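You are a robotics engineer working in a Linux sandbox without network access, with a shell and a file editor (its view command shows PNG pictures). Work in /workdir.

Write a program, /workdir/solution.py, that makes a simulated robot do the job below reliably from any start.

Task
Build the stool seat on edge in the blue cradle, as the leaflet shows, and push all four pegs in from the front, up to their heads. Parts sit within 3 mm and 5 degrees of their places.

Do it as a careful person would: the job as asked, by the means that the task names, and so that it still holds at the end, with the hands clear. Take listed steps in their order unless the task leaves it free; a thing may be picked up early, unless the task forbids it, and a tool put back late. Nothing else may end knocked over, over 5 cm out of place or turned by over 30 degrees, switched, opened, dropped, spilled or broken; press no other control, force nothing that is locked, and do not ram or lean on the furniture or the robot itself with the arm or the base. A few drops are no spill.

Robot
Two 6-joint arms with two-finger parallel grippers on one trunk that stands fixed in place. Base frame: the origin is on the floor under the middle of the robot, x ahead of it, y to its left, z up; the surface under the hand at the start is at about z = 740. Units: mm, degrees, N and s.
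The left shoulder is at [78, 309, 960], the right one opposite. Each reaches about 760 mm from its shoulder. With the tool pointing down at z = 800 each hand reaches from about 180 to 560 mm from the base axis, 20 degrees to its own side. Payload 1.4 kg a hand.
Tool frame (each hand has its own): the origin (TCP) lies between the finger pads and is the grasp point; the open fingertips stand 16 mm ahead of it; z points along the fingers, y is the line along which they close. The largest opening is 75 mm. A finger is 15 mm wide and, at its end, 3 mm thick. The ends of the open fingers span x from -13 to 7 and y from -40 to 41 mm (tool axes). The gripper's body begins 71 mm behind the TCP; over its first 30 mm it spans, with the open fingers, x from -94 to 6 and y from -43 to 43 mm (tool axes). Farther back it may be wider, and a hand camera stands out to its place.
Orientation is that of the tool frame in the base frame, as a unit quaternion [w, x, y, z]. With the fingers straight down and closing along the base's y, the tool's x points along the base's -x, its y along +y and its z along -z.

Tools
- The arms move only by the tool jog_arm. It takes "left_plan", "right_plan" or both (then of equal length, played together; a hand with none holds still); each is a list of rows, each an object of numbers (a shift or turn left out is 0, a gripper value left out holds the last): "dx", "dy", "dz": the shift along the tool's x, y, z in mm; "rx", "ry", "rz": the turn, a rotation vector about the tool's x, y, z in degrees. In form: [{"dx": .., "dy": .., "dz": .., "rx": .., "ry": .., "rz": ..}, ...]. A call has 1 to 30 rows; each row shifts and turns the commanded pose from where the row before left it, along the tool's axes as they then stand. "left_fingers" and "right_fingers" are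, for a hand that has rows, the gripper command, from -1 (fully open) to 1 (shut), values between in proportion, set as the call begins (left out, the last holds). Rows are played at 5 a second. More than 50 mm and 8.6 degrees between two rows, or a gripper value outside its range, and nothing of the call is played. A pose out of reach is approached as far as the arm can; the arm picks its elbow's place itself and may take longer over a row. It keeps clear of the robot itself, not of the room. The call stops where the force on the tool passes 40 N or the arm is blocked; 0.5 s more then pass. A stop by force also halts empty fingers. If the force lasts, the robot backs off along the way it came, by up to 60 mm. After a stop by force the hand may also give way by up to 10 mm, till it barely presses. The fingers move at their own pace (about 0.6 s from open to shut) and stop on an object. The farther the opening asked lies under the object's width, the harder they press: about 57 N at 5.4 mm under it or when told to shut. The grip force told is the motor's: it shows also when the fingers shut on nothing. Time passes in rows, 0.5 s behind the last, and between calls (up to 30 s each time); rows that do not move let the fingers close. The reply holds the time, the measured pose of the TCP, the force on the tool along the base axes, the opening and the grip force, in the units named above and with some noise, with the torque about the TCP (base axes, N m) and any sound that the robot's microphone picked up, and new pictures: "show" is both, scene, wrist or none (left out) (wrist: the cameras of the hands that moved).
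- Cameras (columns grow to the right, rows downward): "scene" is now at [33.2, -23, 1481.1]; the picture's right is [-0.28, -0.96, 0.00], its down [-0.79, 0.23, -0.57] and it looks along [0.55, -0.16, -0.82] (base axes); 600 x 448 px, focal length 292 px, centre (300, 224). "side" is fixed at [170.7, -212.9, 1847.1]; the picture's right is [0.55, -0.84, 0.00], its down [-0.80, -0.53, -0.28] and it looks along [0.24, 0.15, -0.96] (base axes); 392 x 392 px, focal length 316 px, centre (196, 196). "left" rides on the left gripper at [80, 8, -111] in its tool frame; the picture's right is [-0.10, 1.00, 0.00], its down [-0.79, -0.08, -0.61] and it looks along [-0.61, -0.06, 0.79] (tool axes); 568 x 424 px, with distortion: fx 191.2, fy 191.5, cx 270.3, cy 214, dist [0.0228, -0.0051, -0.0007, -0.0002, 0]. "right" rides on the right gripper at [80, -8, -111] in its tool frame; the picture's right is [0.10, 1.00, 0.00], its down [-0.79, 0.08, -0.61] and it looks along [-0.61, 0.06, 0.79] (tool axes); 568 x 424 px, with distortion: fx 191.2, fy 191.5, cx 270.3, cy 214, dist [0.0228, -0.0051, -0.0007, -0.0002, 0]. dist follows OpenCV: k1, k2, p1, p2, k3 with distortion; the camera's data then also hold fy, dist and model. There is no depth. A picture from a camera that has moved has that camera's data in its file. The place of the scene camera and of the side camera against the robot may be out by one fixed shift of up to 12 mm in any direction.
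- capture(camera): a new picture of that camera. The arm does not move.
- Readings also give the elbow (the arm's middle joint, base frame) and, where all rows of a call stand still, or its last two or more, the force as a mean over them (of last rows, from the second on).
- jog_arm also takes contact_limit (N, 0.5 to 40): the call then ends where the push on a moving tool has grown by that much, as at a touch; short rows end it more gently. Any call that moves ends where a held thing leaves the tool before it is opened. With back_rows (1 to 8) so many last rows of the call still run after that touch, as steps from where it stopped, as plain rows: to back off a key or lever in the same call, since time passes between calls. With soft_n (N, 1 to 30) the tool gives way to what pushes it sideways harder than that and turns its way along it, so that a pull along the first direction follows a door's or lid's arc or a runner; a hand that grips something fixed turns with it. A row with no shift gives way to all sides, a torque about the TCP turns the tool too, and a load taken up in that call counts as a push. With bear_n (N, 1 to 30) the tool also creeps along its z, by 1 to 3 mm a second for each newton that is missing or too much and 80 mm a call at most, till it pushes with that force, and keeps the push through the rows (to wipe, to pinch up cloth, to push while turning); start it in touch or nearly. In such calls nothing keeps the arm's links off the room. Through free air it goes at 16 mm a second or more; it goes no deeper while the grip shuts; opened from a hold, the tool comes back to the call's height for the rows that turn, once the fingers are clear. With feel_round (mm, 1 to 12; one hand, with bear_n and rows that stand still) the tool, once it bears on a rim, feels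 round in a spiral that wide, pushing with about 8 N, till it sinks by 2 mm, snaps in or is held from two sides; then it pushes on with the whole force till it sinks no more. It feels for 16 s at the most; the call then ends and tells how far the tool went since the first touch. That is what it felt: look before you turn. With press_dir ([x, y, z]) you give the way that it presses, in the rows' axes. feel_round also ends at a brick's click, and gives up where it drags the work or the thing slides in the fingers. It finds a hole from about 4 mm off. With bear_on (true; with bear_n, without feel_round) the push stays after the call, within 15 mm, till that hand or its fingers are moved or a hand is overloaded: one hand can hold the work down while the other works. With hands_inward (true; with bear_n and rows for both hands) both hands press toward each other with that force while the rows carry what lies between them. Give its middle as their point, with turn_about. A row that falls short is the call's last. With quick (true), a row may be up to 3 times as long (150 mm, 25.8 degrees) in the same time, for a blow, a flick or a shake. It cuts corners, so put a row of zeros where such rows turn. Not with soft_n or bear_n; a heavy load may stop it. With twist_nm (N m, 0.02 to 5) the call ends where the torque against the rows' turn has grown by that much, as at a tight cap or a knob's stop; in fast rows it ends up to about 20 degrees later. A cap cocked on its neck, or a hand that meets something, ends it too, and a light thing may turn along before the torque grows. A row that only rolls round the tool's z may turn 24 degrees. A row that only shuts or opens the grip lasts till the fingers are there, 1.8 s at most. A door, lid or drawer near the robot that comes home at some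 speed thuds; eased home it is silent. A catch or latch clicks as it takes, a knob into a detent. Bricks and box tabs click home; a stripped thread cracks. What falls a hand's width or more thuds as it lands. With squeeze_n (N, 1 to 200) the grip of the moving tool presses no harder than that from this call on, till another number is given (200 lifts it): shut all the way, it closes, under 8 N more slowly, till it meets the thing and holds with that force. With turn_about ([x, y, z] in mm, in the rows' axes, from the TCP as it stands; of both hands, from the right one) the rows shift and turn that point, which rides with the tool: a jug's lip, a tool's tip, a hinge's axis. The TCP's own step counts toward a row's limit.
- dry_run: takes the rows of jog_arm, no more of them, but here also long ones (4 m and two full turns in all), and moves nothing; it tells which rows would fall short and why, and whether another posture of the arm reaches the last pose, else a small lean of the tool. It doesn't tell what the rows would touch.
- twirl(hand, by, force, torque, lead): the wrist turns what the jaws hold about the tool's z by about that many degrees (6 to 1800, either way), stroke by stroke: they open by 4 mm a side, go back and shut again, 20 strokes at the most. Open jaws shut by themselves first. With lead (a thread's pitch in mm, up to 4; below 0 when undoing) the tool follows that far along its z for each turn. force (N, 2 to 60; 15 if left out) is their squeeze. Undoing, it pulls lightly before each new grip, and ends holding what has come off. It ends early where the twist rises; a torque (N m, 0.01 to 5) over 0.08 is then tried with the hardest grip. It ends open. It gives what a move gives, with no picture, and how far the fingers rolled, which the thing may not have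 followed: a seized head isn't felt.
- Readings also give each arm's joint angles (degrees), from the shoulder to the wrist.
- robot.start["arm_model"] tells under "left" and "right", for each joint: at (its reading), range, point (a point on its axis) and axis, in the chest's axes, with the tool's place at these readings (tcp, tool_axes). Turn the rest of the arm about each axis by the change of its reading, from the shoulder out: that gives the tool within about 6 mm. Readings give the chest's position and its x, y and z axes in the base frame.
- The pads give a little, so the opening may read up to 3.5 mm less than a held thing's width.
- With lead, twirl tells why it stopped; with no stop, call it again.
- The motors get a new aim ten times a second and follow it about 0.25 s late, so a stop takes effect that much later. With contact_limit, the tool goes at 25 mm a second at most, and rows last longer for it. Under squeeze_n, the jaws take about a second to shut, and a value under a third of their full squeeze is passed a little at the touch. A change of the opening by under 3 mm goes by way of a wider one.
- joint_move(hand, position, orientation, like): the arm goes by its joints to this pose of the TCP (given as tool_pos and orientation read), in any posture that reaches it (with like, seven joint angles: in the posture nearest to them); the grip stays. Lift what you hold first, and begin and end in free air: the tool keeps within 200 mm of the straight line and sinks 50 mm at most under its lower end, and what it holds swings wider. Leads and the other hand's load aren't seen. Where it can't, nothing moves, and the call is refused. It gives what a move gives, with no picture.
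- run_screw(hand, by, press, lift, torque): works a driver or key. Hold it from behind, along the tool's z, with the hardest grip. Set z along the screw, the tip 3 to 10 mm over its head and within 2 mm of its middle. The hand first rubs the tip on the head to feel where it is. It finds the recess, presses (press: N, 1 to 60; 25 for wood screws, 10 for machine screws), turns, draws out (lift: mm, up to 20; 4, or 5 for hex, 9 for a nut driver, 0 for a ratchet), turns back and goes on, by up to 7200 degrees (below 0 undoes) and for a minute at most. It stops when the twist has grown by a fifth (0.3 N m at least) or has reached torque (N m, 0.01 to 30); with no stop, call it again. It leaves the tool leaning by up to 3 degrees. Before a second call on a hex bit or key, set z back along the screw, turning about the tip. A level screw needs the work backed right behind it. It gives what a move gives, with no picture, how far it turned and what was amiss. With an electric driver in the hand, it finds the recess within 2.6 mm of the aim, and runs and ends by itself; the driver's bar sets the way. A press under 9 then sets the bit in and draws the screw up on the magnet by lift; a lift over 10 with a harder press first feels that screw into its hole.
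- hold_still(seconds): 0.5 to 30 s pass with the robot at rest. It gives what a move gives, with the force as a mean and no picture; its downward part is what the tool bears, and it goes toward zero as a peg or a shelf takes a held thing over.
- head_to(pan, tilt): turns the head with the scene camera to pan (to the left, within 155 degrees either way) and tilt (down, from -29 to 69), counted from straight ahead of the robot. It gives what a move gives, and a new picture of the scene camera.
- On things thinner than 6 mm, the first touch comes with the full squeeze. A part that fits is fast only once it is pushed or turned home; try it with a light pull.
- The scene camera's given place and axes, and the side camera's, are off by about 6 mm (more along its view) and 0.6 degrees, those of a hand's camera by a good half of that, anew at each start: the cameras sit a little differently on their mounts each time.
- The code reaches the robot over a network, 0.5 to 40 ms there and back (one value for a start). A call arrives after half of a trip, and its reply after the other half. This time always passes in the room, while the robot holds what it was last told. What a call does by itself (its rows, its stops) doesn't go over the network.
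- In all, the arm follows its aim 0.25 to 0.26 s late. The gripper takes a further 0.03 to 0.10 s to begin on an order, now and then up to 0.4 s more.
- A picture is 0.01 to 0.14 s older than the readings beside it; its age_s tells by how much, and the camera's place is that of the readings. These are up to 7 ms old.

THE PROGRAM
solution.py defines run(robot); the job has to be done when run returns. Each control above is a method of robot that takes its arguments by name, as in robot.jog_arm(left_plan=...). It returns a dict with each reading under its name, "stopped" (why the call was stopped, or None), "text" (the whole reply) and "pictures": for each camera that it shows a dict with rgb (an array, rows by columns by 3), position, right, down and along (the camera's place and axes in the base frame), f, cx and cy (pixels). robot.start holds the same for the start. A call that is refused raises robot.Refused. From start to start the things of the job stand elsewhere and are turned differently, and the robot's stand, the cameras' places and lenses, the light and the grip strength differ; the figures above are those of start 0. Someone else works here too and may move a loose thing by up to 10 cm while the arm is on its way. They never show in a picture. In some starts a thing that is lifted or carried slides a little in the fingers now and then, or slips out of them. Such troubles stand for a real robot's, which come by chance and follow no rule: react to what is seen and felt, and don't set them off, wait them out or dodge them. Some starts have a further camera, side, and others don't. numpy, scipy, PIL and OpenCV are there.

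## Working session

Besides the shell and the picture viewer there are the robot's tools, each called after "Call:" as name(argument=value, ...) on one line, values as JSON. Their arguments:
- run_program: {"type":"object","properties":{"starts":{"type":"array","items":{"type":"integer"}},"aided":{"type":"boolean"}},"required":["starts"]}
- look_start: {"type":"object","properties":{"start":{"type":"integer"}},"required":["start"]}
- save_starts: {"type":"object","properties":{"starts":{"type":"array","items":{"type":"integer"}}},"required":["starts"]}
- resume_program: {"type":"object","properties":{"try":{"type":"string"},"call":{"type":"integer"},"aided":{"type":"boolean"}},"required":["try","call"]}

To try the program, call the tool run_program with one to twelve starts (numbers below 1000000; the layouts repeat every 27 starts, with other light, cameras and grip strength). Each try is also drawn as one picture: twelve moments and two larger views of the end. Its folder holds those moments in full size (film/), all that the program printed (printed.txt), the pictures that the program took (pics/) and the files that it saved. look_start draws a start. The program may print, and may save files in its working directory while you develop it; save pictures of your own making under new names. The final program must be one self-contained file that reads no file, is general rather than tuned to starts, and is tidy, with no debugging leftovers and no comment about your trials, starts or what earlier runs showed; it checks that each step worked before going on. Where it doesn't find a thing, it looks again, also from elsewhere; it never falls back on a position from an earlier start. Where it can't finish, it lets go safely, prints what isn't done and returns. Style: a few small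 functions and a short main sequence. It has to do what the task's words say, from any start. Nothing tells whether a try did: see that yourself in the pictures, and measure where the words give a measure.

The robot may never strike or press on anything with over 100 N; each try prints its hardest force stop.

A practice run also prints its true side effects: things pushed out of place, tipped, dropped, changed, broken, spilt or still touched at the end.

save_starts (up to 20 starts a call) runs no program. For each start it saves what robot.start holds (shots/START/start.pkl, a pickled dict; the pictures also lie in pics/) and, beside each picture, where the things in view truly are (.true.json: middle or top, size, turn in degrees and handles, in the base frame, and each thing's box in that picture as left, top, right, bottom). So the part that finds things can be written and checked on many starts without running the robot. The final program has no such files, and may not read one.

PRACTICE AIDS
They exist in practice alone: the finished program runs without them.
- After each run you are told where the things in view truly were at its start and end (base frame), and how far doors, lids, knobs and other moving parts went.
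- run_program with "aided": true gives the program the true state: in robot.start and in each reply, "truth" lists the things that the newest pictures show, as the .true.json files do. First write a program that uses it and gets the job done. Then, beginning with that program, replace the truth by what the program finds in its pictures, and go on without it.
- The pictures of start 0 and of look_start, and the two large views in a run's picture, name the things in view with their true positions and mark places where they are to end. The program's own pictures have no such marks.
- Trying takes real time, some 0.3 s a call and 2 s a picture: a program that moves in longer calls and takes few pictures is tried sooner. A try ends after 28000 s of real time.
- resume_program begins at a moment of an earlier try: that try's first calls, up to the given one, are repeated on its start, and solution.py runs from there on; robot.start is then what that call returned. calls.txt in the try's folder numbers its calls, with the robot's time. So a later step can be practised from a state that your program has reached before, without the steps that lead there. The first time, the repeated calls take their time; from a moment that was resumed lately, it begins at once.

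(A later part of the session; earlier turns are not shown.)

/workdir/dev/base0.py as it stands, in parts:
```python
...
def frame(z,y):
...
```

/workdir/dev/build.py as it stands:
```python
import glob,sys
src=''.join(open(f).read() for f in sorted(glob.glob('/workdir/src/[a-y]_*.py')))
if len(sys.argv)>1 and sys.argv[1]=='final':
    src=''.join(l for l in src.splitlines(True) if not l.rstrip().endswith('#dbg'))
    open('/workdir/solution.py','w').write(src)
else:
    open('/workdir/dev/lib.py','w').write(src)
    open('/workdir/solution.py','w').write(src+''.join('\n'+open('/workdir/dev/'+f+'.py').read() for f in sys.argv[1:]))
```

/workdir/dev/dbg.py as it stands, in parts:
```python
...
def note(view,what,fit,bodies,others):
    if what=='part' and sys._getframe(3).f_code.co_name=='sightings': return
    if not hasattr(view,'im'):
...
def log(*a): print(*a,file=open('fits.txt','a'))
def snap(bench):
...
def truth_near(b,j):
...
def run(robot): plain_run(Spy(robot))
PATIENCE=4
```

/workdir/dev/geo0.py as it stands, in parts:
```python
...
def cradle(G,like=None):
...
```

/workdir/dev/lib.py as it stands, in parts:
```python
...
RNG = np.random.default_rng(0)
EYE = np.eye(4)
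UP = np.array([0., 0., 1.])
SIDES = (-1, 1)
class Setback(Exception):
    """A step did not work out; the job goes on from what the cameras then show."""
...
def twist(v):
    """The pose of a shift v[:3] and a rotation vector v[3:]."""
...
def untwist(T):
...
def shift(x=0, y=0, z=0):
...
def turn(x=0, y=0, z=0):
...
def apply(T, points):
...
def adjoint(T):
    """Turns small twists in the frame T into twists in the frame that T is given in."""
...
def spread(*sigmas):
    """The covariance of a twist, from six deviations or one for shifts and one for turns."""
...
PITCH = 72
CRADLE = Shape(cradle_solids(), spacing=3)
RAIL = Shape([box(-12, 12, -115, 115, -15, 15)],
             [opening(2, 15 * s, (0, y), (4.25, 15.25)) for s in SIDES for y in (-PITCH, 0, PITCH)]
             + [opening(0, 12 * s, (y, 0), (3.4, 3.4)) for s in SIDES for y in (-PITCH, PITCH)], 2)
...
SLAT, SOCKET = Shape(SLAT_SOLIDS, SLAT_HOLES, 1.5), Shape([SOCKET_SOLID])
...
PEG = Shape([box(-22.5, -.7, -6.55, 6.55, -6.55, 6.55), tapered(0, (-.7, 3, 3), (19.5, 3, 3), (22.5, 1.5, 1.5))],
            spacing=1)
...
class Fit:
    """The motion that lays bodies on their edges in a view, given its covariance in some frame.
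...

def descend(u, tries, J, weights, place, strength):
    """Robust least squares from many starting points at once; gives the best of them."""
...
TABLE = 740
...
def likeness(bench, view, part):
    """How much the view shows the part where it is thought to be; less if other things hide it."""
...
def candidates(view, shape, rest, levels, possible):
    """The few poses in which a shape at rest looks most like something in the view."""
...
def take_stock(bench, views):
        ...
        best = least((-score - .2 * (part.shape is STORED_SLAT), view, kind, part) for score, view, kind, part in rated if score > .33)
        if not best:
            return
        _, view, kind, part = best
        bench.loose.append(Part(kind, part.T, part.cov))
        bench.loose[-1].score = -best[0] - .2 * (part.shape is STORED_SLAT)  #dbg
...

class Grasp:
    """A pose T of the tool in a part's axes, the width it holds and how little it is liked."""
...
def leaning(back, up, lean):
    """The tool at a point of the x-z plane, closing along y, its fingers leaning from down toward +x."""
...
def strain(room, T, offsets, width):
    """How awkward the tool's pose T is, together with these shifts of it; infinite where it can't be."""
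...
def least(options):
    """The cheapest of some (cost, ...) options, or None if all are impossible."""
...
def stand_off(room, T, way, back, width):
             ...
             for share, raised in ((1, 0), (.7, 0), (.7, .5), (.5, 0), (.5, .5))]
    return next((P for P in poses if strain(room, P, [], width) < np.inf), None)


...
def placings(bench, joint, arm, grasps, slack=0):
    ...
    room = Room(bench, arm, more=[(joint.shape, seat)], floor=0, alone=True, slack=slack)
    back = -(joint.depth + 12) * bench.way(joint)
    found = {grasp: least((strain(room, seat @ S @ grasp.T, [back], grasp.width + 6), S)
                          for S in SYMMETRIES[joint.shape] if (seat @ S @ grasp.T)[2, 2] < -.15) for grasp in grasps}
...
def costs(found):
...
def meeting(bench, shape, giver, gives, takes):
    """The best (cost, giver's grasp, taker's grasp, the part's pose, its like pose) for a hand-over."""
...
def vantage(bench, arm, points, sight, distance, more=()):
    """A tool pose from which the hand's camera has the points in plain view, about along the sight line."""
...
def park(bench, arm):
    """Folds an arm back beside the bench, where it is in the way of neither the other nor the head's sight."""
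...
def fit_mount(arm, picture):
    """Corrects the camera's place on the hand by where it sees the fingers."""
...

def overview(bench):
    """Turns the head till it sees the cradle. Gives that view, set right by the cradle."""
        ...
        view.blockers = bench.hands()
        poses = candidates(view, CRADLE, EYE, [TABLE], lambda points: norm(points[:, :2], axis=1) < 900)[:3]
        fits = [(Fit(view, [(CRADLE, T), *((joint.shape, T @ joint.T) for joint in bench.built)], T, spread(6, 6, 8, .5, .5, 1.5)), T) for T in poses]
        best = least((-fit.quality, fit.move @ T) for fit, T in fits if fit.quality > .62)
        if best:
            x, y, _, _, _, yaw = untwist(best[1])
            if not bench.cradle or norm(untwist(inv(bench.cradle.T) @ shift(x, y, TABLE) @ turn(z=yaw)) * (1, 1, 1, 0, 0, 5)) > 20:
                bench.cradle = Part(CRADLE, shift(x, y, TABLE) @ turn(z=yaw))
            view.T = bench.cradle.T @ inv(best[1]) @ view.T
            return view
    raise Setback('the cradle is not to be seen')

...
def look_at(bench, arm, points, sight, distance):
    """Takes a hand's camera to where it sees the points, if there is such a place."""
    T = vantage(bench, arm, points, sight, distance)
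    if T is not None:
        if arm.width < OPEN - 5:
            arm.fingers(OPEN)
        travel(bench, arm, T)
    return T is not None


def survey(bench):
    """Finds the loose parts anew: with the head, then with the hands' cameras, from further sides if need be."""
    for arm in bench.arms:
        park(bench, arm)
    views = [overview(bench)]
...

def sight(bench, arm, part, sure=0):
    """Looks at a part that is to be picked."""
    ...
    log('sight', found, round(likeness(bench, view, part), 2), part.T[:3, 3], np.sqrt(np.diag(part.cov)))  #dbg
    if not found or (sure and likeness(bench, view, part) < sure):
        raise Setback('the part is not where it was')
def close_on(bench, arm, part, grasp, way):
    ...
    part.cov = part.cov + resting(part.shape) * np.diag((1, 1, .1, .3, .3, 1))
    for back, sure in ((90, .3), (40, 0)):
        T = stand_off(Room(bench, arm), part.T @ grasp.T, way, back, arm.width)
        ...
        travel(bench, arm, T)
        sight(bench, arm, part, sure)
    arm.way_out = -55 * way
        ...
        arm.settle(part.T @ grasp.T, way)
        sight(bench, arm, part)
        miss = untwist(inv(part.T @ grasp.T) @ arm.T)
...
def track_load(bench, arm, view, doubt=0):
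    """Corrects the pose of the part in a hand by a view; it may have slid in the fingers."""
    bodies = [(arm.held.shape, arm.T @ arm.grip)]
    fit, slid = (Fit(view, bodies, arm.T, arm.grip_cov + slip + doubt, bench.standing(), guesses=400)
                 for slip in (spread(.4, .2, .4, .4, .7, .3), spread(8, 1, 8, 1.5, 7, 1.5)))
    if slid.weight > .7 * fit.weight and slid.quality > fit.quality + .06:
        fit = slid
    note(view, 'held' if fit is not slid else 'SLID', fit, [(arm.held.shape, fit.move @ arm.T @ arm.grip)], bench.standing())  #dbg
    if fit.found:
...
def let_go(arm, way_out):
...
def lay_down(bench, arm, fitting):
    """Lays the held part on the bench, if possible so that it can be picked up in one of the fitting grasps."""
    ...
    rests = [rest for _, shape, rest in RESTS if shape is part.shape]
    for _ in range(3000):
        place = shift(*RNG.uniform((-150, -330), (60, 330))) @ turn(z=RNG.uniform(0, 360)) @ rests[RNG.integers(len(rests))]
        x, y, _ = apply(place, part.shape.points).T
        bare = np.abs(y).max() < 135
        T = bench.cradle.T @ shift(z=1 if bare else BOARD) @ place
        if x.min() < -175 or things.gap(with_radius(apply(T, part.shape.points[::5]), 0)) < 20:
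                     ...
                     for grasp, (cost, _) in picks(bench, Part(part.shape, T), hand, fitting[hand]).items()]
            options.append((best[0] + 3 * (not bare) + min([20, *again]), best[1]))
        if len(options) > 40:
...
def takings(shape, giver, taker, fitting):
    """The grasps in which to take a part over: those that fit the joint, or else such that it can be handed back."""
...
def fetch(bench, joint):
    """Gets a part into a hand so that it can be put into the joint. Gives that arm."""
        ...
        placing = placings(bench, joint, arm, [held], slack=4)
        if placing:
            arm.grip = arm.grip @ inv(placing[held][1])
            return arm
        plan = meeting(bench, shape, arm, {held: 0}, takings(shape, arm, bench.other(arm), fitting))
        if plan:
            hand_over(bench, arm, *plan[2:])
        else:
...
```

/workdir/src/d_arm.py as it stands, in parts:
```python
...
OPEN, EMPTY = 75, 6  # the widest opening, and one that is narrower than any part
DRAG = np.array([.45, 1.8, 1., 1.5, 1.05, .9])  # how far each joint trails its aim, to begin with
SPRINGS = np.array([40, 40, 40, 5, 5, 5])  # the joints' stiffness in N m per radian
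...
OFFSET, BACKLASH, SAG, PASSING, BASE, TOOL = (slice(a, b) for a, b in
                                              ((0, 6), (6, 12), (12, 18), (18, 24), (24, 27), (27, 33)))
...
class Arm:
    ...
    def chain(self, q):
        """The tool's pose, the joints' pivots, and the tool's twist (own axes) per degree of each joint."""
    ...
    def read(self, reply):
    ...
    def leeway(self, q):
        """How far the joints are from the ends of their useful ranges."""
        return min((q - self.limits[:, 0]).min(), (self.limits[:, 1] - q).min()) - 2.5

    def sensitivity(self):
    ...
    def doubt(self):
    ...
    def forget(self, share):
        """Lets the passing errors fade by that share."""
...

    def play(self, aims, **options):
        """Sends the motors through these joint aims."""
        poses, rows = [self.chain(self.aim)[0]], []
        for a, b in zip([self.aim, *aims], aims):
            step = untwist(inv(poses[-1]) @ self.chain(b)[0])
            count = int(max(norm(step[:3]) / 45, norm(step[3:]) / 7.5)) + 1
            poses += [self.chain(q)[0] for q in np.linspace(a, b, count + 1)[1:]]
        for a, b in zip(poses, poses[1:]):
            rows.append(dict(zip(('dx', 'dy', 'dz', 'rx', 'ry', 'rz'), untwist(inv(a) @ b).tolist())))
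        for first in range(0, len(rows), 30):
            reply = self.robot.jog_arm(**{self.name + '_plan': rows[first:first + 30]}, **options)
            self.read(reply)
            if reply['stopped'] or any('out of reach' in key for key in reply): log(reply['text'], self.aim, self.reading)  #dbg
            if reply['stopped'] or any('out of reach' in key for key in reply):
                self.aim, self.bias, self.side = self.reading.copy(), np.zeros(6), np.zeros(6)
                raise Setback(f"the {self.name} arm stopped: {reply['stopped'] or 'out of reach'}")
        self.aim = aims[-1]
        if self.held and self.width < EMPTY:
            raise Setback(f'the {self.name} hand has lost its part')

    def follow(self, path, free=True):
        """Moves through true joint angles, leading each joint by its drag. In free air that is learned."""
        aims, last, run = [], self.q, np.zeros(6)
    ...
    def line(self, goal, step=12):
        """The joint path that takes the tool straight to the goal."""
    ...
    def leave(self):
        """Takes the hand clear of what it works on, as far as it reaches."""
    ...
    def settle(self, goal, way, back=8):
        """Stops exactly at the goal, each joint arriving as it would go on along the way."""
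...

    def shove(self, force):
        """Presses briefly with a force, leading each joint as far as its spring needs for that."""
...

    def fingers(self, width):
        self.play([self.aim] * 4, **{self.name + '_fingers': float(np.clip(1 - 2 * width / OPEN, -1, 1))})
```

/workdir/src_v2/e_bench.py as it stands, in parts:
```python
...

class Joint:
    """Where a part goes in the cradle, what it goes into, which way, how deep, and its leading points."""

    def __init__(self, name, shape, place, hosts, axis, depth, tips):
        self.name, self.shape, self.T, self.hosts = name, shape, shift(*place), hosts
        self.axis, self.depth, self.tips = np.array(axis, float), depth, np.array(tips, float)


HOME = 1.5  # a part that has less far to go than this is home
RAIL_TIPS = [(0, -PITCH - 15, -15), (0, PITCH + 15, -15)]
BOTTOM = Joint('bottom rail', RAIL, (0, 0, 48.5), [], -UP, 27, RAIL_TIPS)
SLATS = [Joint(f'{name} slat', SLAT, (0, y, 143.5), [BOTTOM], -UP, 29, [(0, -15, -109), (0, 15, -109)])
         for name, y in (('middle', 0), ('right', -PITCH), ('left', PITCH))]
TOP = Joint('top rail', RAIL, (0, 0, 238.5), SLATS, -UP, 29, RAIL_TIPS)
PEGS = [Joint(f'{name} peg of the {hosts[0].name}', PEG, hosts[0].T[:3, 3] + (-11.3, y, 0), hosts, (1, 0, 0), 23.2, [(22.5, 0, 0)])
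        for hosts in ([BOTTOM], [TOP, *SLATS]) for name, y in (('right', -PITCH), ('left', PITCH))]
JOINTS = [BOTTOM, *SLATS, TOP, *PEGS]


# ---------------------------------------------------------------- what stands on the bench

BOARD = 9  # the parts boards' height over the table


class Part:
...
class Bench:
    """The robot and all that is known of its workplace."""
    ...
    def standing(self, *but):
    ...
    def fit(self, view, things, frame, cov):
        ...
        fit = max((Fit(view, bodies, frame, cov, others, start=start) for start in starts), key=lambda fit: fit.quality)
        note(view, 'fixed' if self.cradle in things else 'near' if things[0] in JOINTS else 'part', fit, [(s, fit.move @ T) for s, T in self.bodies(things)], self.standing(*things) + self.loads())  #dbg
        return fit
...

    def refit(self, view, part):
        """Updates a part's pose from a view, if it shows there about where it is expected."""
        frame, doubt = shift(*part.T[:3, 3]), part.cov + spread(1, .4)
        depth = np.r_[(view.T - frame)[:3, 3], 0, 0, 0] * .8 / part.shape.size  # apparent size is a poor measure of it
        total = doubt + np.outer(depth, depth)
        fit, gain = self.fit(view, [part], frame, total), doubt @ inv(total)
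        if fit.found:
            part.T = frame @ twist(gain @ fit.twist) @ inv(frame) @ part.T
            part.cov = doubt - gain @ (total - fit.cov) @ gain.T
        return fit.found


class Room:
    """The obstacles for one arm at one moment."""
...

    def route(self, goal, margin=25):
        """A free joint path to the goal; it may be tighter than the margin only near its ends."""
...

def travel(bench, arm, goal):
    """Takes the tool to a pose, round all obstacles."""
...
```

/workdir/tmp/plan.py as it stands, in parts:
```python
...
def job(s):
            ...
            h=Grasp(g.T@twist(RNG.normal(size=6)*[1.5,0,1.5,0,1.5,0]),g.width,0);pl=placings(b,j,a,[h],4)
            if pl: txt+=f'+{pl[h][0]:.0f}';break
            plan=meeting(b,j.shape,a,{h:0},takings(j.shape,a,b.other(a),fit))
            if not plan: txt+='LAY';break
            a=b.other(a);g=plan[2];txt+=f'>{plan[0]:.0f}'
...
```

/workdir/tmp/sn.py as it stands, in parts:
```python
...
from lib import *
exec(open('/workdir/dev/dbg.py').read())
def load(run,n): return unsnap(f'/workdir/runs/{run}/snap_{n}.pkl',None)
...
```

```bash
cd /workdir
cat > tmp/e2.py <<'EOF'
from sub import sub
# ---- tracker
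sub('c','''def descend(u,''','''class PartFit(Fit):
    """The fit of one small body, whose apparent size is a poor measure of its distance."""

    def __init__(self, view, shape, T, frame, cov, others, guesses=200):
        depth = np.r_[(view.T - T)[:3, 3] @ frame[:3, :3] * .8 / shape.size, 0, 0, 0]
        total = cov + np.outer(depth, depth)
        super().__init__(view, [(shape, T)], frame, total, others, guesses)
        self.raw = self.move @ T  #dbg
        gain = cov @ inv(total)
        self.twist, self.cov = gain @ self.twist, cov - gain @ (total - self.cov) @ gain.T
        self.T = frame @ twist(self.twist) @ inv(frame) @ T


def descend(u,''')
# ---- arm
sub('d','''        return min((q - self.limits[:, 0]).min(), (self.limits[:, 1] - q).min()) - 2.5
''','''        reading = q - self.errors[OFFSET]
        return min((reading - self.limits[:, 0]).min(), (self.limits[:, 1] - reading).min()) - 2.5
''')
s=open('/workdir/src/d_arm.py').read()
a=s.index('    def play(self');b=s.index('    def follow(self')
s=s[:a]+'''    def play(self, aims, **options):
        """Sends the motors through these joint aims."""
        path = [self.aim]
        for aim in np.clip(aims, *(self.limits + (.5, -.5)).T):
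            step = untwist(inv(self.chain(path[-1])[0]) @ self.chain(aim)[0])
            path += list(np.linspace(path[-1], aim, int(max(norm(step[:3]) / 45, norm(step[3:]) / 7.5)) + 2)[1:])
        for first in range(0, len(path) - 1, 30):
            piece = path[first:first + 31]
            steps = [untwist(inv(self.chain(a)[0]) @ self.chain(b)[0]) for a, b in zip(piece, piece[1:])]
            rows = [dict(zip(('dx', 'dy', 'dz', 'rx', 'ry', 'rz'), step.tolist())) for step in steps]
            reply = self.robot.jog_arm(**{self.name + '_plan': rows}, **options)
            self.read(reply)
            self.aim = piece[-1]
            short = any('out of reach' in key for key in reply) and (np.abs(self.aim - self.reading) > DRAG + 3).any()
            if reply['stopped'] or any('out of reach' in key for key in reply): log(reply['text'], self.aim, self.reading)  #dbg
            if reply['stopped'] or short:
                self.aim, self.bias, self.side = self.reading.copy(), np.zeros(6), np.zeros(6)
                raise Setback(f"the {self.name} arm stopped: {reply['stopped'] or 'out of reach'}")
        if self.held and self.width < EMPTY:
            raise Setback(f'the {self.name} hand has lost its part')

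'''+s[b:]
a=s.index('    def shove(self');b=s.index('    def fingers(self')
s=s[:a]+'''    def advance(self, goal):
        """Goes on to a goal close by, perhaps in contact, without turning a joint back by a mere trifle."""
        path = self.line(goal, 2.5)
        step = path[-1] - self.q
        self.follow(np.where((step * self.side < 0) & (np.abs(step) < .3), self.q, path), free=False)

    def shove(self, force, point):
        """Presses briefly with a force at a point, leading each joint as far as its spring needs for that."""
        J, force = self.chain(self.q)[2], force @ self.T[:3, :3]
        torques = force @ np.degrees(J[:3]) + np.cross(apply(inv(self.T), point), force) @ J[3:]
        lead = np.degrees(torques / 1000 / SPRINGS)
        self.play([self.aim + share * lead for share in (.3, .6, 1, 1, .6, .3, 0, 0)])
        self.forget(.8)

'''+s[b:]
open('/workdir/src/d_arm.py','w').write(s)
# ---- bench
s=open('/workdir/src/e_bench.py').read()
a=s.index('class Joint:');b=s.index('JOINTS = [')
s=s[:a]+'''class Joint:
    """Where a part goes in the cradle, what it goes into and which way, and its leading points.

    The stages tell how far the part has yet to go when these points enter, when it is caught by
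    the joint, when the hand may let go of it, and when it counts as home.
    """

    def __init__(self, name, shape, place, hosts, axis, tips, stages):
        self.name, self.shape, self.T, self.hosts = name, shape, shift(*place), hosts
        self.axis, self.tips = np.array(axis, float), np.array(tips, float)
        self.depth, self.caught, self.enough, self.home = stages


RAIL_TIPS = [(0, -PITCH - 15, -15), (0, PITCH + 15, -15)]
SLAT_TIPS = [(0, -15, -109), (0, 15, -109)]
BOTTOM = Joint('bottom rail', RAIL, (0, 0, 48.5), [], -UP, RAIL_TIPS, (27, 12, 2, 2))
SLATS = [Joint(f'{name} slat', SLAT, (0, y, 143.5), [BOTTOM], -UP, SLAT_TIPS, (29, 27.8, 14, 3))
         for name, y in (('left', PITCH), ('middle', 0), ('right', -PITCH))]
TOP = Joint('top rail', RAIL, (0, 0, 238.5), SLATS, -UP, RAIL_TIPS, (29, 27.8, 14, 2))
PEGS = [Joint(f'{name} peg of the {hosts[0].name}', PEG, hosts[0].T[:3, 3] + (-11.3, y, 0), hosts, (1, 0, 0),
              [(22.5, 0, 0)], (23.2, 13, 8, 1.5))
        for hosts in ([BOTTOM], [TOP, *SLATS]) for name, y in (('left', PITCH), ('right', -PITCH))]
'''+s[b:]
a=s.index('    def refit(self');b=s.index('class Room:')
s=s[:a]+'''    def refit(self, view, part):
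        """Updates a part's pose from a view, if it shows there about where it is expected."""
        others = self.standing(part) + self.loads()
        fit = PartFit(view, part.shape, part.T, shift(*part.T[:3, 3]), part.cov + spread(1, .4), others)
        note(view, 'part', fit, [(part.shape, fit.raw)], others)  #dbg
        if fit.found:
            part.T, part.cov = fit.T, fit.cov
        return fit.found


'''+s[b:]
a=s.index('    def route(self');b=s.index('def travel(')
s=s[:a]+'''    def route(self, goal):
        """A free joint path to the goal, with a wide margin if there is room for that."""
        for margin in (25, 8):
            corners = self.detour(self.arm.q, goal, margin)
            if corners:
                return np.vstack([self.steps(a, b, 35) for a, b in zip(corners, corners[1:])])
        raise Setback(f'no free way for the {self.arm.name} hand')

    def detour(self, start, goal, margin):
        """The corners of a joint path that is tighter than the margin only near its ends, or None."""
        ends = [(self.arm.place(q)[:3, 3], self.clearance(q) - 2) for q in (start, goal)]

        def free(a, b):
            for q in RNG.permutation(self.steps(a, b, 18)):
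                here = self.arm.place(q)[:3, 3]
                if self.clearance(q) < min(margin, *(gap + margin / 125 * norm(here - end) for end, gap in ends)):
                    return False
            return True

        if free(start, goal):
            return [start, goal]
        trees = [[[start]], [[goal]]]
        for attempt in range(600):
            scatter = RNG.normal(size=6) * min(40, 8 + attempt / 4) - (0, 8, 0, 0, 0, 0)
            via = start + (goal - start) * RNG.random() + scatter
            if self.arm.leeway(via) < 0 or self.clearance(via) < margin:
                continue
            legs = [next((path + [via] for path in tree[:1] + sorted(tree[1:], key=lambda p: norm(p[-1] - via))[:2]
                          if free(path[-1], via)), None) for tree in trees]
            if all(legs):
                return legs[0] + legs[1][-2::-1]
            for tree, leg in zip(trees, legs):
                tree += [leg] if leg else []
        return None


'''+s[b:]
s=s.replace("'fixed' if self.cradle in things else 'near' if things[0] in JOINTS else 'part'","'fixed' if self.cradle in things else 'near'")
open('/workdir/src/e_bench.py','w').write(s)
sub('/workdir/dev/dbg.py',"sys._getframe(3)","sys._getframe(2)")
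# ---- grasps
sub('g','''    return next((P for P in poses if strain(room, P, [], width) < np.inf), None)
''','''    best = least((strain(room, P, [], width) + number / 2, P) for number, P in enumerate(poses))
    return best and best[1]
''')
sub('g','''    back = -(joint.depth + 12) * bench.way(joint)
''','''    back = -(joint.depth + STANDBY + 3 - slack) * bench.way(joint)
''')
sub('g','''class Grasp:''','''STANDBY = 20  # how far before its opening a part is first looked at


class Grasp:''')
# ---- steps
sub('h','''        poses = candidates(view, CRADLE, EYE, [TABLE], lambda points: norm(points[:, :2], axis=1) < 900)[:3]
        fits = [(Fit(view, [(CRADLE, T), *((joint.shape, T @ joint.T) for joint in bench.built)], T, spread(6, 6, 8, .5, .5, 1.5)), T) for T in poses]
        best = least((-fit.quality, fit.move @ T) for fit, T in fits if fit.quality > .62)
        if best:
            x, y, _, _, _, yaw = untwist(best[1])
            if not bench.cradle or norm(untwist(inv(bench.cradle.T) @ shift(x, y, TABLE) @ turn(z=yaw)) * (1, 1, 1, 0, 0, 5)) > 20:
                bench.cradle = Part(CRADLE, shift(x, y, TABLE) @ turn(z=yaw))
            view.T = bench.cradle.T @ inv(best[1]) @ view.T
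            return view
''','''        seen = find_cradle(bench, view)
        if seen is not None:
            x, y, _, _, _, yaw = untwist(seen)
            T = shift(x, y, TABLE) @ turn(z=yaw)
            if not bench.cradle or norm(untwist(inv(bench.cradle.T) @ T) * (1, 1, 1, 0, 0, 5)) > 30:
                bench.cradle = Part(CRADLE, T)
            view.T = bench.cradle.T @ inv(seen) @ view.T
            return view
''')
sub('h','''def overview(bench):''','''def find_cradle(bench, view):
    """The pose in which a view shows the cradle, its front toward the robot; or None."""
    poses = candidates(view, CRADLE, EYE, [TABLE], lambda points: norm(points[:, :2], axis=1) < 900)[:3]
    poses = [T @ turn(z=180 * (T[:2, 0] @ T[:2, 3] < 0)) for T in poses] + ([bench.cradle.T] * 2 if bench.cradle else [])
    fits = [(Fit(view, [(CRADLE, T), *((joint.shape, T @ joint.T) for joint in bench.built)], T,
                 spread(6, 6, 8, .5, .5, 1.5)), T) for T in poses]
    log('cradle', [round(fit.quality, 2) for fit, T in fits])  #dbg
    best = least((-fit.quality, fit.move @ T) for fit, T in fits if fit.quality > (.55 if bench.cradle else .62))
    return best and best[1]


def overview(bench):''')
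sub('h','''    T = vantage(bench, arm, points, sight, distance)
    if T is not None:
        if arm.width < OPEN - 5:
            arm.fingers(OPEN)
        travel(bench, arm, T)
    return T is not None
''','''    if arm.width < OPEN - 5:
        arm.fingers(OPEN)
    for _ in range(2):
        T = vantage(bench, arm, points, sight, distance)
        with contextlib.suppress(Setback):
            if T is not None:
                travel(bench, arm, T)
                return True
    return False
''')
sub('h','''def sight(bench, arm, part, sure=0):''','''def sight(bench, arm, part):''')
sub('h','''    if not found or (sure and likeness(bench, view, part) < sure):''','''    if not found:''')
sub('h','''    for back, sure in ((90, .3), (40, 0)):''','''    for back in (90, 40):''')
sub('h','''        sight(bench, arm, part, sure)''','''        sight(bench, arm, part)''')
sub('h','''    bodies = [(arm.held.shape, arm.T @ arm.grip)]
    fit, slid = (Fit(view, bodies, arm.T, arm.grip_cov + slip + doubt, bench.standing(), guesses=400)
                 for slip in (spread(.4, .2, .4, .4, .7, .3), spread(8, 1, 8, 1.5, 7, 1.5)))
''','''    down = np.r_[arm.T[2, :3] * (1, 0, 1), 0, 0, 0] * min(12, arm.held.shape.size / 6)
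    fit, slid = (PartFit(view, arm.held.shape, arm.T @ arm.grip, arm.T, arm.grip_cov + slip + doubt, bench.standing(), 400)
                 for slip in (spread(.4, .2, .4, .4, .7, .3), spread(3, 1, 3, 1.5, 7, 1.5) + np.outer(down, down)))
''')
sub('h','''[(arm.held.shape, fit.move @ arm.T @ arm.grip)]''','''[(arm.held.shape, fit.raw)]''')
sub('h','''    for _ in range(3000):
        place =''','''    for attempt in range(4000):
        drop = max(0, attempt / 40 - 50)  # for a grasp that keeps the part from being set right down
        place =''')
sub('h','''shift(z=1 if bare else BOARD) @ place''','''shift(z=drop + (1 if bare else BOARD)) @ place''')
sub('h','''options.append((best[0] + 3 * (not bare) +''','''options.append((best[0] + drop + 3 * (not bare) +''')
sub('h','''    if not best:
        plans = {(arm, part): meeting(bench, shape, arm, costs(some), takings(shape, arm, bench.other(arm), fitting)) for (arm, part), some in found.items()}
        best = least((plan[0], *key, plan[1]) for key, plan in plans.items() if plan)
''','''    if not best or best[0] > AWKWARD + 2:
        plans = {(arm, part): meeting(bench, shape, arm, costs(some), takings(shape, arm, bench.other(arm), fitting))
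                 for (arm, part), some in found.items()}
        best = least([(plan[0], *key, plan[1]) for key, plan in plans.items() if plan] + [best or (np.inf,)])
''')
sub('h','''        if placing:
            arm.grip = arm.grip @ inv(placing[held][1])
            return arm
        plan = meeting(bench, shape, arm, {held: 0}, takings(shape, arm, bench.other(arm), fitting))
        if plan:
''','''        effort, like = placing.get(held, (np.inf, None))
        plan = effort > AWKWARD and meeting(bench, shape, arm, {held: 0}, takings(shape, arm, bench.other(arm), fitting))
        log('effort', round(effort, 1), plan and round(plan[0], 1))  #dbg
        if placing and not (plan and plan[0] < effort + 1):
            arm.grip = arm.grip @ inv(like)
            return arm
        if plan:
''')
sub('g','''STANDBY = 20  # how far before its opening a part is first looked at
''','''STANDBY = 20  # how far before its opening a part is first looked at
AWKWARD = 2.5  # a strain that is worth a hand-over
''')
EOF
PYTHONPATH=tmp python3 tmp/e2.py
cat > src/i_joining.py <<'EOF'


# ---------------------------------------------------------------- putting in

def watch(bench, joint, arm):
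    """Takes a hand's camera to where it sees the joint well. Tells whether there is such a place."""
    seat = bench.seat(joint)
    points = np.vstack([joint.tips - back * joint.axis for back in (joint.depth + 1, 40, 60)])
    if joint.shape is RAIL:
        sight = (1, 0, .15 if joint is TOP else -.6)
        return look_at(bench, arm, apply(seat, points - (13, 0, 0)), seat[:3, :3] @ sight, 190)
    side = np.sign(apply(inv(seat), arm.pivots[0])[1])
    return look_at(bench, arm, apply(seat, points), seat[:3, :3] @ (.5, -side, -.4), 160)


def view_work(bench, joint, arm):
    """A new view from a hand's camera, and how the parts that a joint goes into have swayed, if they show."""
    bench.sway = EYE
    view = bench.view(arm, steady=TOP not in joint.hosts)
    if not joint.hosts:
        return view, EYE
    A = adjoint(inv(arm.T) @ bench.seat(BOTTOM))
    play = spread(.7, .7, .2, .1, 2.5 if TOP in joint.hosts else .5, .3)
    fit = bench.fit(view, joint.hosts, arm.T, arm.doubt() + A @ play @ A.T)
    return view, fit.move if fit.found else None


def observe(bench, joint, arm, eyes):
    """Looks at the held part and at what it is to go into; gives how far it has to go, and how far it is off."""
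    looks = [(eye, *view_work(bench, joint, eye)) for eye in eyes]
    sways, seen = [sway for _, _, sway in looks if sway is not None], False
    if not sways:
        raise Setback('the work is not to be seen in its place')
    bench.sway = sways[0]
    for eye, view, sway in looks:
        if eye is arm:
            seen |= track_load(bench, arm, view)
        elif sway is not None:
            view.T = bench.sway @ inv(sway) @ view.T
            seen |= track_load(bench, arm, view, arm.doubt() + spread(1.2, .6))
        log('    ', eye.name[0], untwist(inv(bench.seat(joint)) @ arm.T @ arm.grip).round(1), np.round(bench.offset(joint, arm.T @ arm.grip), 1), 'sway', None if sway is None else untwist(inv(bench.cradle.T @ joint.T) @ sway @ bench.cradle.T @ joint.T).round(1)[[0, 1, 2, 4]])  #dbg
    if not seen:
        raise Setback('the part is not to be seen in the hand')
    return bench.offset(joint, arm.T @ arm.grip)


def short_of(bench, joint, arm, togo):
    """The pose of the tool that leaves its part so far short of the seat."""
    return bench.seat(joint) @ shift(*-togo * joint.axis) @ inv(arm.grip)


def line_up(bench, joint, arm, eyes):
    """Brings the held part's leading end to rest right before its opening; gives how far it has to go."""
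    for attempt in range(7):
        arm.settle(short_of(bench, joint, arm, joint.depth + 6), bench.way(joint))
        togo, aside = observe(bench, joint, arm, eyes)
        if aside < 1 + attempt / 5:
            return togo
    raise Setback('the part cannot be lined up')


def push_in(bench, joint, arm, eyes, togo):
    """Pushes the held part in, step by step, till that is enough or it goes no further."""
    stalls, force = 0, 0 if TOP in joint.hosts else 1.5 if joint in PEGS else 2.5
    for _ in range(12):
        arm.advance(short_of(bench, joint, arm, max(togo - 8, joint.enough - 4)))
        if stalls and force:
            arm.shove(stalls * force * bench.way(joint), apply(arm.T @ arm.grip, joint.tips.mean(0)))
        before, (togo, aside) = togo, observe(bench, joint, arm, eyes)
        stalls = stalls + 1 if before - togo < 1.5 else 0
        log('  push', round(togo, 1), stalls, truth_near(bench, joint))  #dbg
        missed = togo > joint.depth - 1.2 and (stalls or aside > 2.2)
        stuck = stalls > (0 if togo < joint.caught - 3 else 2) or norm(untwist(bench.sway)[3:]) > 3.5
        if togo < joint.enough or missed or stuck:
            break
    return togo


def gauge(bench, joint, eye):
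    """Measures how far the part in a joint still has to go. Tells whether it was seen there."""
    togo = bench.built.pop(joint)
    try:
        view, sway = view_work(bench, joint, eye)
        if sway is None:
            return False
        bench.sway, along = sway, np.r_[joint.axis, 0, 0, 0]
        seat, play = bench.seat(joint), spread(.35, .5 + 20 / joint.shape.size) + 25 * np.outer(along, along)
        fit = max((PartFit(view, joint.shape, T, T, play, bench.standing())
                   for T in (seat, seat @ shift(*-max(togo, 8) * joint.axis))), key=lambda fit: fit.quality)
        note(view, 'gauge', fit, [(joint.shape, fit.raw)], bench.standing())  #dbg
        if fit.found:
            togo = bench.offset(joint, fit.T)[0]
        log('  gauge', eye.name, round(togo, 1), untwist(inv(seat) @ fit.T).round(1), truth_near(bench, joint))  #dbg
        return fit.found
    finally:
        bench.built[joint], bench.sway = togo, EYE


def insert(bench, joint):
    """Fetches a part, lines it up, pushes it into the joint and lets go."""
    arm = fetch(bench, joint)
    other = bench.other(arm)
    park(bench, other)
    travel(bench, arm, short_of(bench, joint, arm, joint.depth + STANDBY))
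    eyes = [arm]
    if joint is not BOTTOM and watch(bench, joint, other):
        eyes = [other] if joint is TOP else [arm, other]
    arm.way_out = -35 * bench.way(joint)
    observe(bench, joint, arm, eyes)
    for _ in range(4):
        togo = push_in(bench, joint, arm, eyes, line_up(bench, joint, arm, eyes))
        if togo < joint.caught:
            bench.built[joint] = max(togo, 2 * joint.home)
            let_go(arm, -60 * arm.T[:3, 2] if joint in SLATS else -50 * bench.way(joint))
            return gauge(bench, joint, eyes[-1])
    raise Setback('the part did not go in')


def prodding(bench, joint):
    """The arm and the tool's pose that set the shut fingertips on the part's back, when it is home."""
    back = {PEG: (-22.5, 0, 0), SLAT: (0, 0, 109), RAIL: (0, RNG.choice(SIDES) * PITCH / 2, 15)}[joint.shape]
    spot, corner = bench.seat(joint) @ shift(*back), shift(12 if joint.shape is PEG else -7, 0, -16)
    poses = [(abs(heading) / 20 + abs(lean - 55) / 10, spot @ turn(z=heading) @ leaning(0, 0, lean) @ corner)
             for heading in (0, -20, 20) for lean in (55, 48, 62)]
    rooms = [Room(bench, arm, floor=0, but=[joint], alone=True) for arm in bench.arms]
    best = least((cost + strain(room, T, [-45 * bench.way(joint)], 0) + norm((room.arm.T - T)[:3, 3]) / 200, room.arm, T)
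                 for room in rooms for cost, T in poses)
    if not best:
        raise Setback('no hand reaches the part')
    return best[1:]


def press_home(bench, joint):
    """Presses a part that stands proud home with the fingertips, while the other hand watches."""
    arm, T = prodding(bench, joint)
    eye, way = bench.other(arm), bench.way(joint)
    park(bench, eye)
    arm.fingers(0)
    travel(bench, arm, shift(*-(bench.built[joint] + 25) * way) @ T)
    bench.view(arm)
    eye = eye if watch(bench, joint, eye) else arm
    if not gauge(bench, joint, eye):
        del bench.built[joint]
        raise Setback('the part is not in its joint')
    for beyond in (4, 9, 14):
        if bench.built[joint] < joint.home:
            return
        arm.way_out = -(25 + beyond) * way
        arm.settle(shift(*-(bench.built[joint] + 6) * way) @ T, way)
        arm.advance(shift(*beyond * way) @ T)
        arm.leave()
        gauge(bench, joint, eye)
    if bench.built[joint] > joint.home:
        raise Setback('the part does not go home')


# ---------------------------------------------------------------- the job

PATIENCE = 20  # setbacks


def back_off(bench):
    """After a setback: notes what the hands still hold and takes them clear."""
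    bench.sway, bench.surveyed = EYE, False
    for arm in bench.arms:
        with contextlib.suppress(Setback):
            if arm.held:
                arm.fingers(0)
        if arm.width < EMPTY:
            arm.held = None
        with contextlib.suppress(Setback):
            if not arm.held and arm.way_out is not None:
                arm.fingers(arm.width + 20)
            arm.leave()


def unfinished(bench):
    return [joint for joint in JOINTS if bench.built.get(joint, np.inf) > joint.home]


def build(bench):
    """Works through the joints in their order, and goes on after setbacks."""
    while unfinished(bench) and bench.setbacks < PATIENCE:
        joint = unfinished(bench)[0]
        try:
            if not bench.cradle:
                survey(bench)
            log('##', joint.name, bench.built.get(joint))  #dbg
            snap(bench)  #dbg
            (press_home if joint in bench.built else insert)(bench, joint)
            print(short(joint), f'{bench.built[joint]:.1f}', end='; ')  #dbg
        except (Setback, bench.robot.Refused) as why:
            print(f'{joint.name}: {why}')
            log('!!', traceback.format_exc()[-900:])  #dbg
            bench.setbacks += 1
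            back_off(bench)


def finish(bench):
    """Lays down what is still held, takes the hands clear and tells what isn't done."""
    for arm in bench.arms:
        with contextlib.suppress(Setback, bench.robot.Refused):
            if arm.held:
                lay_down(bench, arm, dict.fromkeys(bench.arms, {}))
    for arm in bench.arms:
        with contextlib.suppress(Setback, bench.robot.Refused):
            park(bench, arm)
    left = ', '.join(joint.name for joint in unfinished(bench))
    print(f'Not done: {left}.' if left else 'The seat is built and all four pegs are home.')


def run(robot):
    bench = Bench(robot)
    for arm in bench.arms:
        fit_mount(arm, robot.start['pictures'][arm.name])
    build(bench)
    finish(bench)
EOF
cat >> dev/dbg.py <<'EOF'
def short(j): return ''.join(w[0] for w in j.name.split() if w not in('of','the'))
EOF
sed -i 's/^PATIENCE=4/PATIENCE=6/' dev/dbg.py
python3 dev/build.py dbg && export OMP_NUM_THREADS=1 OPENBLAS_NUM_THREADS=1 && cat > tmp/p.py <<'EOF'
from sub import sub
sub('/workdir/tmp/plan.py',"""            if pl: txt+=f'+{pl[h][0]:.0f}';break
            plan=meeting(b,j.shape,a,{h:0},takings(j.shape,a,b.other(a),fit))
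""","""            e=pl[h][0] if pl else np.inf
            plan=e>AWKWARD and meeting(b,j.shape,a,{h:0},takings(j.shape,a,b.other(a),fit))
            if pl and not(plan and plan[0]<e+1): txt+=f'+{pl[h][0]:.0f}';break
""")
EOF
PYTHONPATH=tmp python3 tmp/p.py && time python3 tmp/plan.py
```

```text
0 6s LR:r0+0 LR:l1+0 LR:l0+0 LR:l0+1 LR:r0>4+0 LR:r0+1 R:r0+0 LR:l0+0 R:r0+0 rrrrrrrrr
1 7s LR:r0+0 LR:l2+0 LR:l0+0 LR:l0+0 LR:r0>2+0 LR:l0+0 LR:r0+0 LR:l0+0 LR:r0+0 llrrllrlr
2 8s LR:r0+0 LR:l2+0 LR:l0+0 LR:l0+1 LR:r0>3+0 LR:r0+0 R:r0+0 LR:l0+0 R:r0+0 rrrrrrrrr
3 6s R:r0+0 LR:l0+0 LR:l0+0 LR:r0+2 R:r1+2 LR:r0+0 R:r0+2 R:r0LAY R:NOPICK rrrrrrrr
4 6s LR:r0+1 LR:l2+0 LR:l0+0 LR:l0+0 LR:r0>3+1 LR:l0+0 LR:r0+0 L:l0+0 LR:l0+0 lllllllll
5 7s LR:r0+0 LR:r0+0 LR:l0+0 LR:l0+1 LR:r0>2+0 LR:r0+1 R:r0+0 LR:l0+0 R:r0+0 rrrrrrrrr
6 7s LR:r0+0 LR:l2+0 LR:l0+0 LR:l0+0 LR:r0>2+0 LR:r0+0 LR:r0+0 LR:l0+0 LR:l0LAY llrrrlrlr
7 7s LR:r0+0 LR:l2+0 LR:l0+0 LR:l0+0 LR:r0>2+0 LR:l0+0 LR:r0+0 LR:l0+0 LR:r0+0 rlrrrlrlr
8 6s LR:r0+0 LR:l1+0 LR:l0+0 LR:l0+0 LR:r0>2+0 LR:l0+0 LR:r0+0 LR:l0+0 LR:r0+0 rlrrrlrlr
9 6s LR:r0+0 LR:l1+0 LR:l0+0 LR:l0+0 LR:r0>4+3 LR:l0+0 R:r0+0 LR:l0+1 R:r0+0 rlrrrlrlr
10 6s LR:r0+0 LR:l1+0 LR:l0+0 LR:l0+0 LR:r0>4+1 LR:r0+0 R:r0+0 LR:l0+0 R:r0+0 rlrrrlrlr
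11 6s LR:r0+0 LR:l1+0 LR:l0+0 LR:l0+0 LR:r0>2+1 LR:l0+0 LR:r0+0 L:l0+0 LR:r0+0 rllrllrlr
12 6s LR:r0+0 LR:l1+0 LR:l0+0 LR:l0+0 LR:r0>2+0 LR:l0+0 LR:r0+0 LR:l0+0 LR:r0+0 rlrrllrlr
13 6s LR:r0+0 LR:l2+0 LR:l0+0 LR:l0+0 LR:r0>2+0 LR:l0+0 LR:r0+0 LR:l0+0 LR:r0+0 llrrrlrlr
14 6s LR:r0+0 LR:l2+0 LR:l0+0 LR:l0+0 LR:r0>3+0 LR:l0+0 LR:r0+0 LR:l0+0 R:r0+0 rlrrrlrlr
15 7s LR:r0+0 LR:l1+0 LR:l0+0 LR:l0+0 LR:r1>3+1 LR:l0+0 LR:l0+0 L:l0+0 LR:r0+0 lllllllll
16 6s LR:r0+0 LR:l2+0 LR:l1+0 LR:l0+0 LR:r0>3+0 LR:r0+0 LR:r0+0 LR:l0+0 R:l0LAY rlrrrlrlr
17 7s LR:r0+0 LR:l2+0 LR:l0+0 LR:l0+0 LR:r0>2+0 LR:r0+0 LR:r0+0 LR:l0+0 LR:r0+0 llrrrlrlr
18 6s LR:r0+0 LR:l2+0 LR:l0+0 LR:l0+0 LR:r0>2+0 LR:l0+0 LR:r0+0 LR:l0+0 LR:r0+0 rlrrrlrlr
19 7s LR:r0+0 LR:r0+0 LR:l1+0 LR:l0+0 LR:r0>3+0 LR:r0+0 LR:r0+0 LR:l0+0 R:r1+0 rlrrrlrlr
20 8s LR:r0+0 LR:l2+0 LR:l0+0 LR:l0+0 LR:r1>3+0 LR:l0+0 LR:r0+0 LR:l0+0 LR:r0+0 rlrrllrlr
21 6s LR:r0+0 LR:l2+0 LR:l0+0 LR:l0+0 LR:r0>3+1 LR:l0+0 LR:r0+0 L:l0+0 LR:l0+0 lllllllll
22 6s LR:r0+0 LR:l0+0 LR:l0+0 LR:l0+0 LR:r0>2+0 LR:l0+0 LR:r0+0 L:l0+0 LR:r0+0 rllrrlrlr
23 6s LR:r0+0 LR:l2+0 LR:l0+0 LR:l0+0 LR:r0>2+0 LR:l0+0 LR:r0+0 LR:r0+0 LR:l0+2 llrrllrlr
24 7s LR:r0+0 LR:l2+0 LR:l1+0 LR:l0+0 LR:r0>2+0 LR:l0+0 LR:r0+0 LR:l0+0 LR:r0+0 rlrrrlrlr
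25 7s LR:r0+0 LR:l2+0 LR:l0+0 LR:l0+0 LR:r0>2+0 LR:r0+0 LR:l0+0 LR:l0+0 LR:r0+0 llrrrlrlr
26 6s LR:r0+0 LR:l2+0 LR:l0+0 LR:l0+0 LR:r0>3+1 LR:l0+0 LR:r0+1 L:l0+0 LR:l0+0 lllllllll
real	1m31.542s
user	2m56.656s
sys	0m0.398s
```

```bash
cd /workdir && export OMP_NUM_THREADS=1 OPENBLAS_NUM_THREADS=1 && PYTHONPATH=tmp python3 -c "
from sub import sub
sub('e','for hosts in ([BOTTOM], [TOP, *SLATS])','for hosts in ([TOP, *SLATS], [BOTTOM])')" && python3 dev/build.py dbg && python3 tmp/plan.py 3 6 16
```

```text
3 6s R:r0+0 LR:l0+0 LR:l0+0 LR:r0+2 R:r1+2 R:r0+0 R:r0+0 LR:r0LAY R:NOPICK rrrrrrrr
6 7s LR:r0+0 LR:l2+0 LR:l0+0 LR:l0+0 LR:r0>2+0 LR:l0+0 LR:r0+0 LR:l0+0 LR:r0+0 llrrllrlr
16 6s LR:r0+0 LR:l2+0 LR:l1+0 LR:l0+0 LR:r0>3+0 LR:r0+0 R:r0+0 LR:l0+0 LR:l0+0 rlrrrlrlr
```

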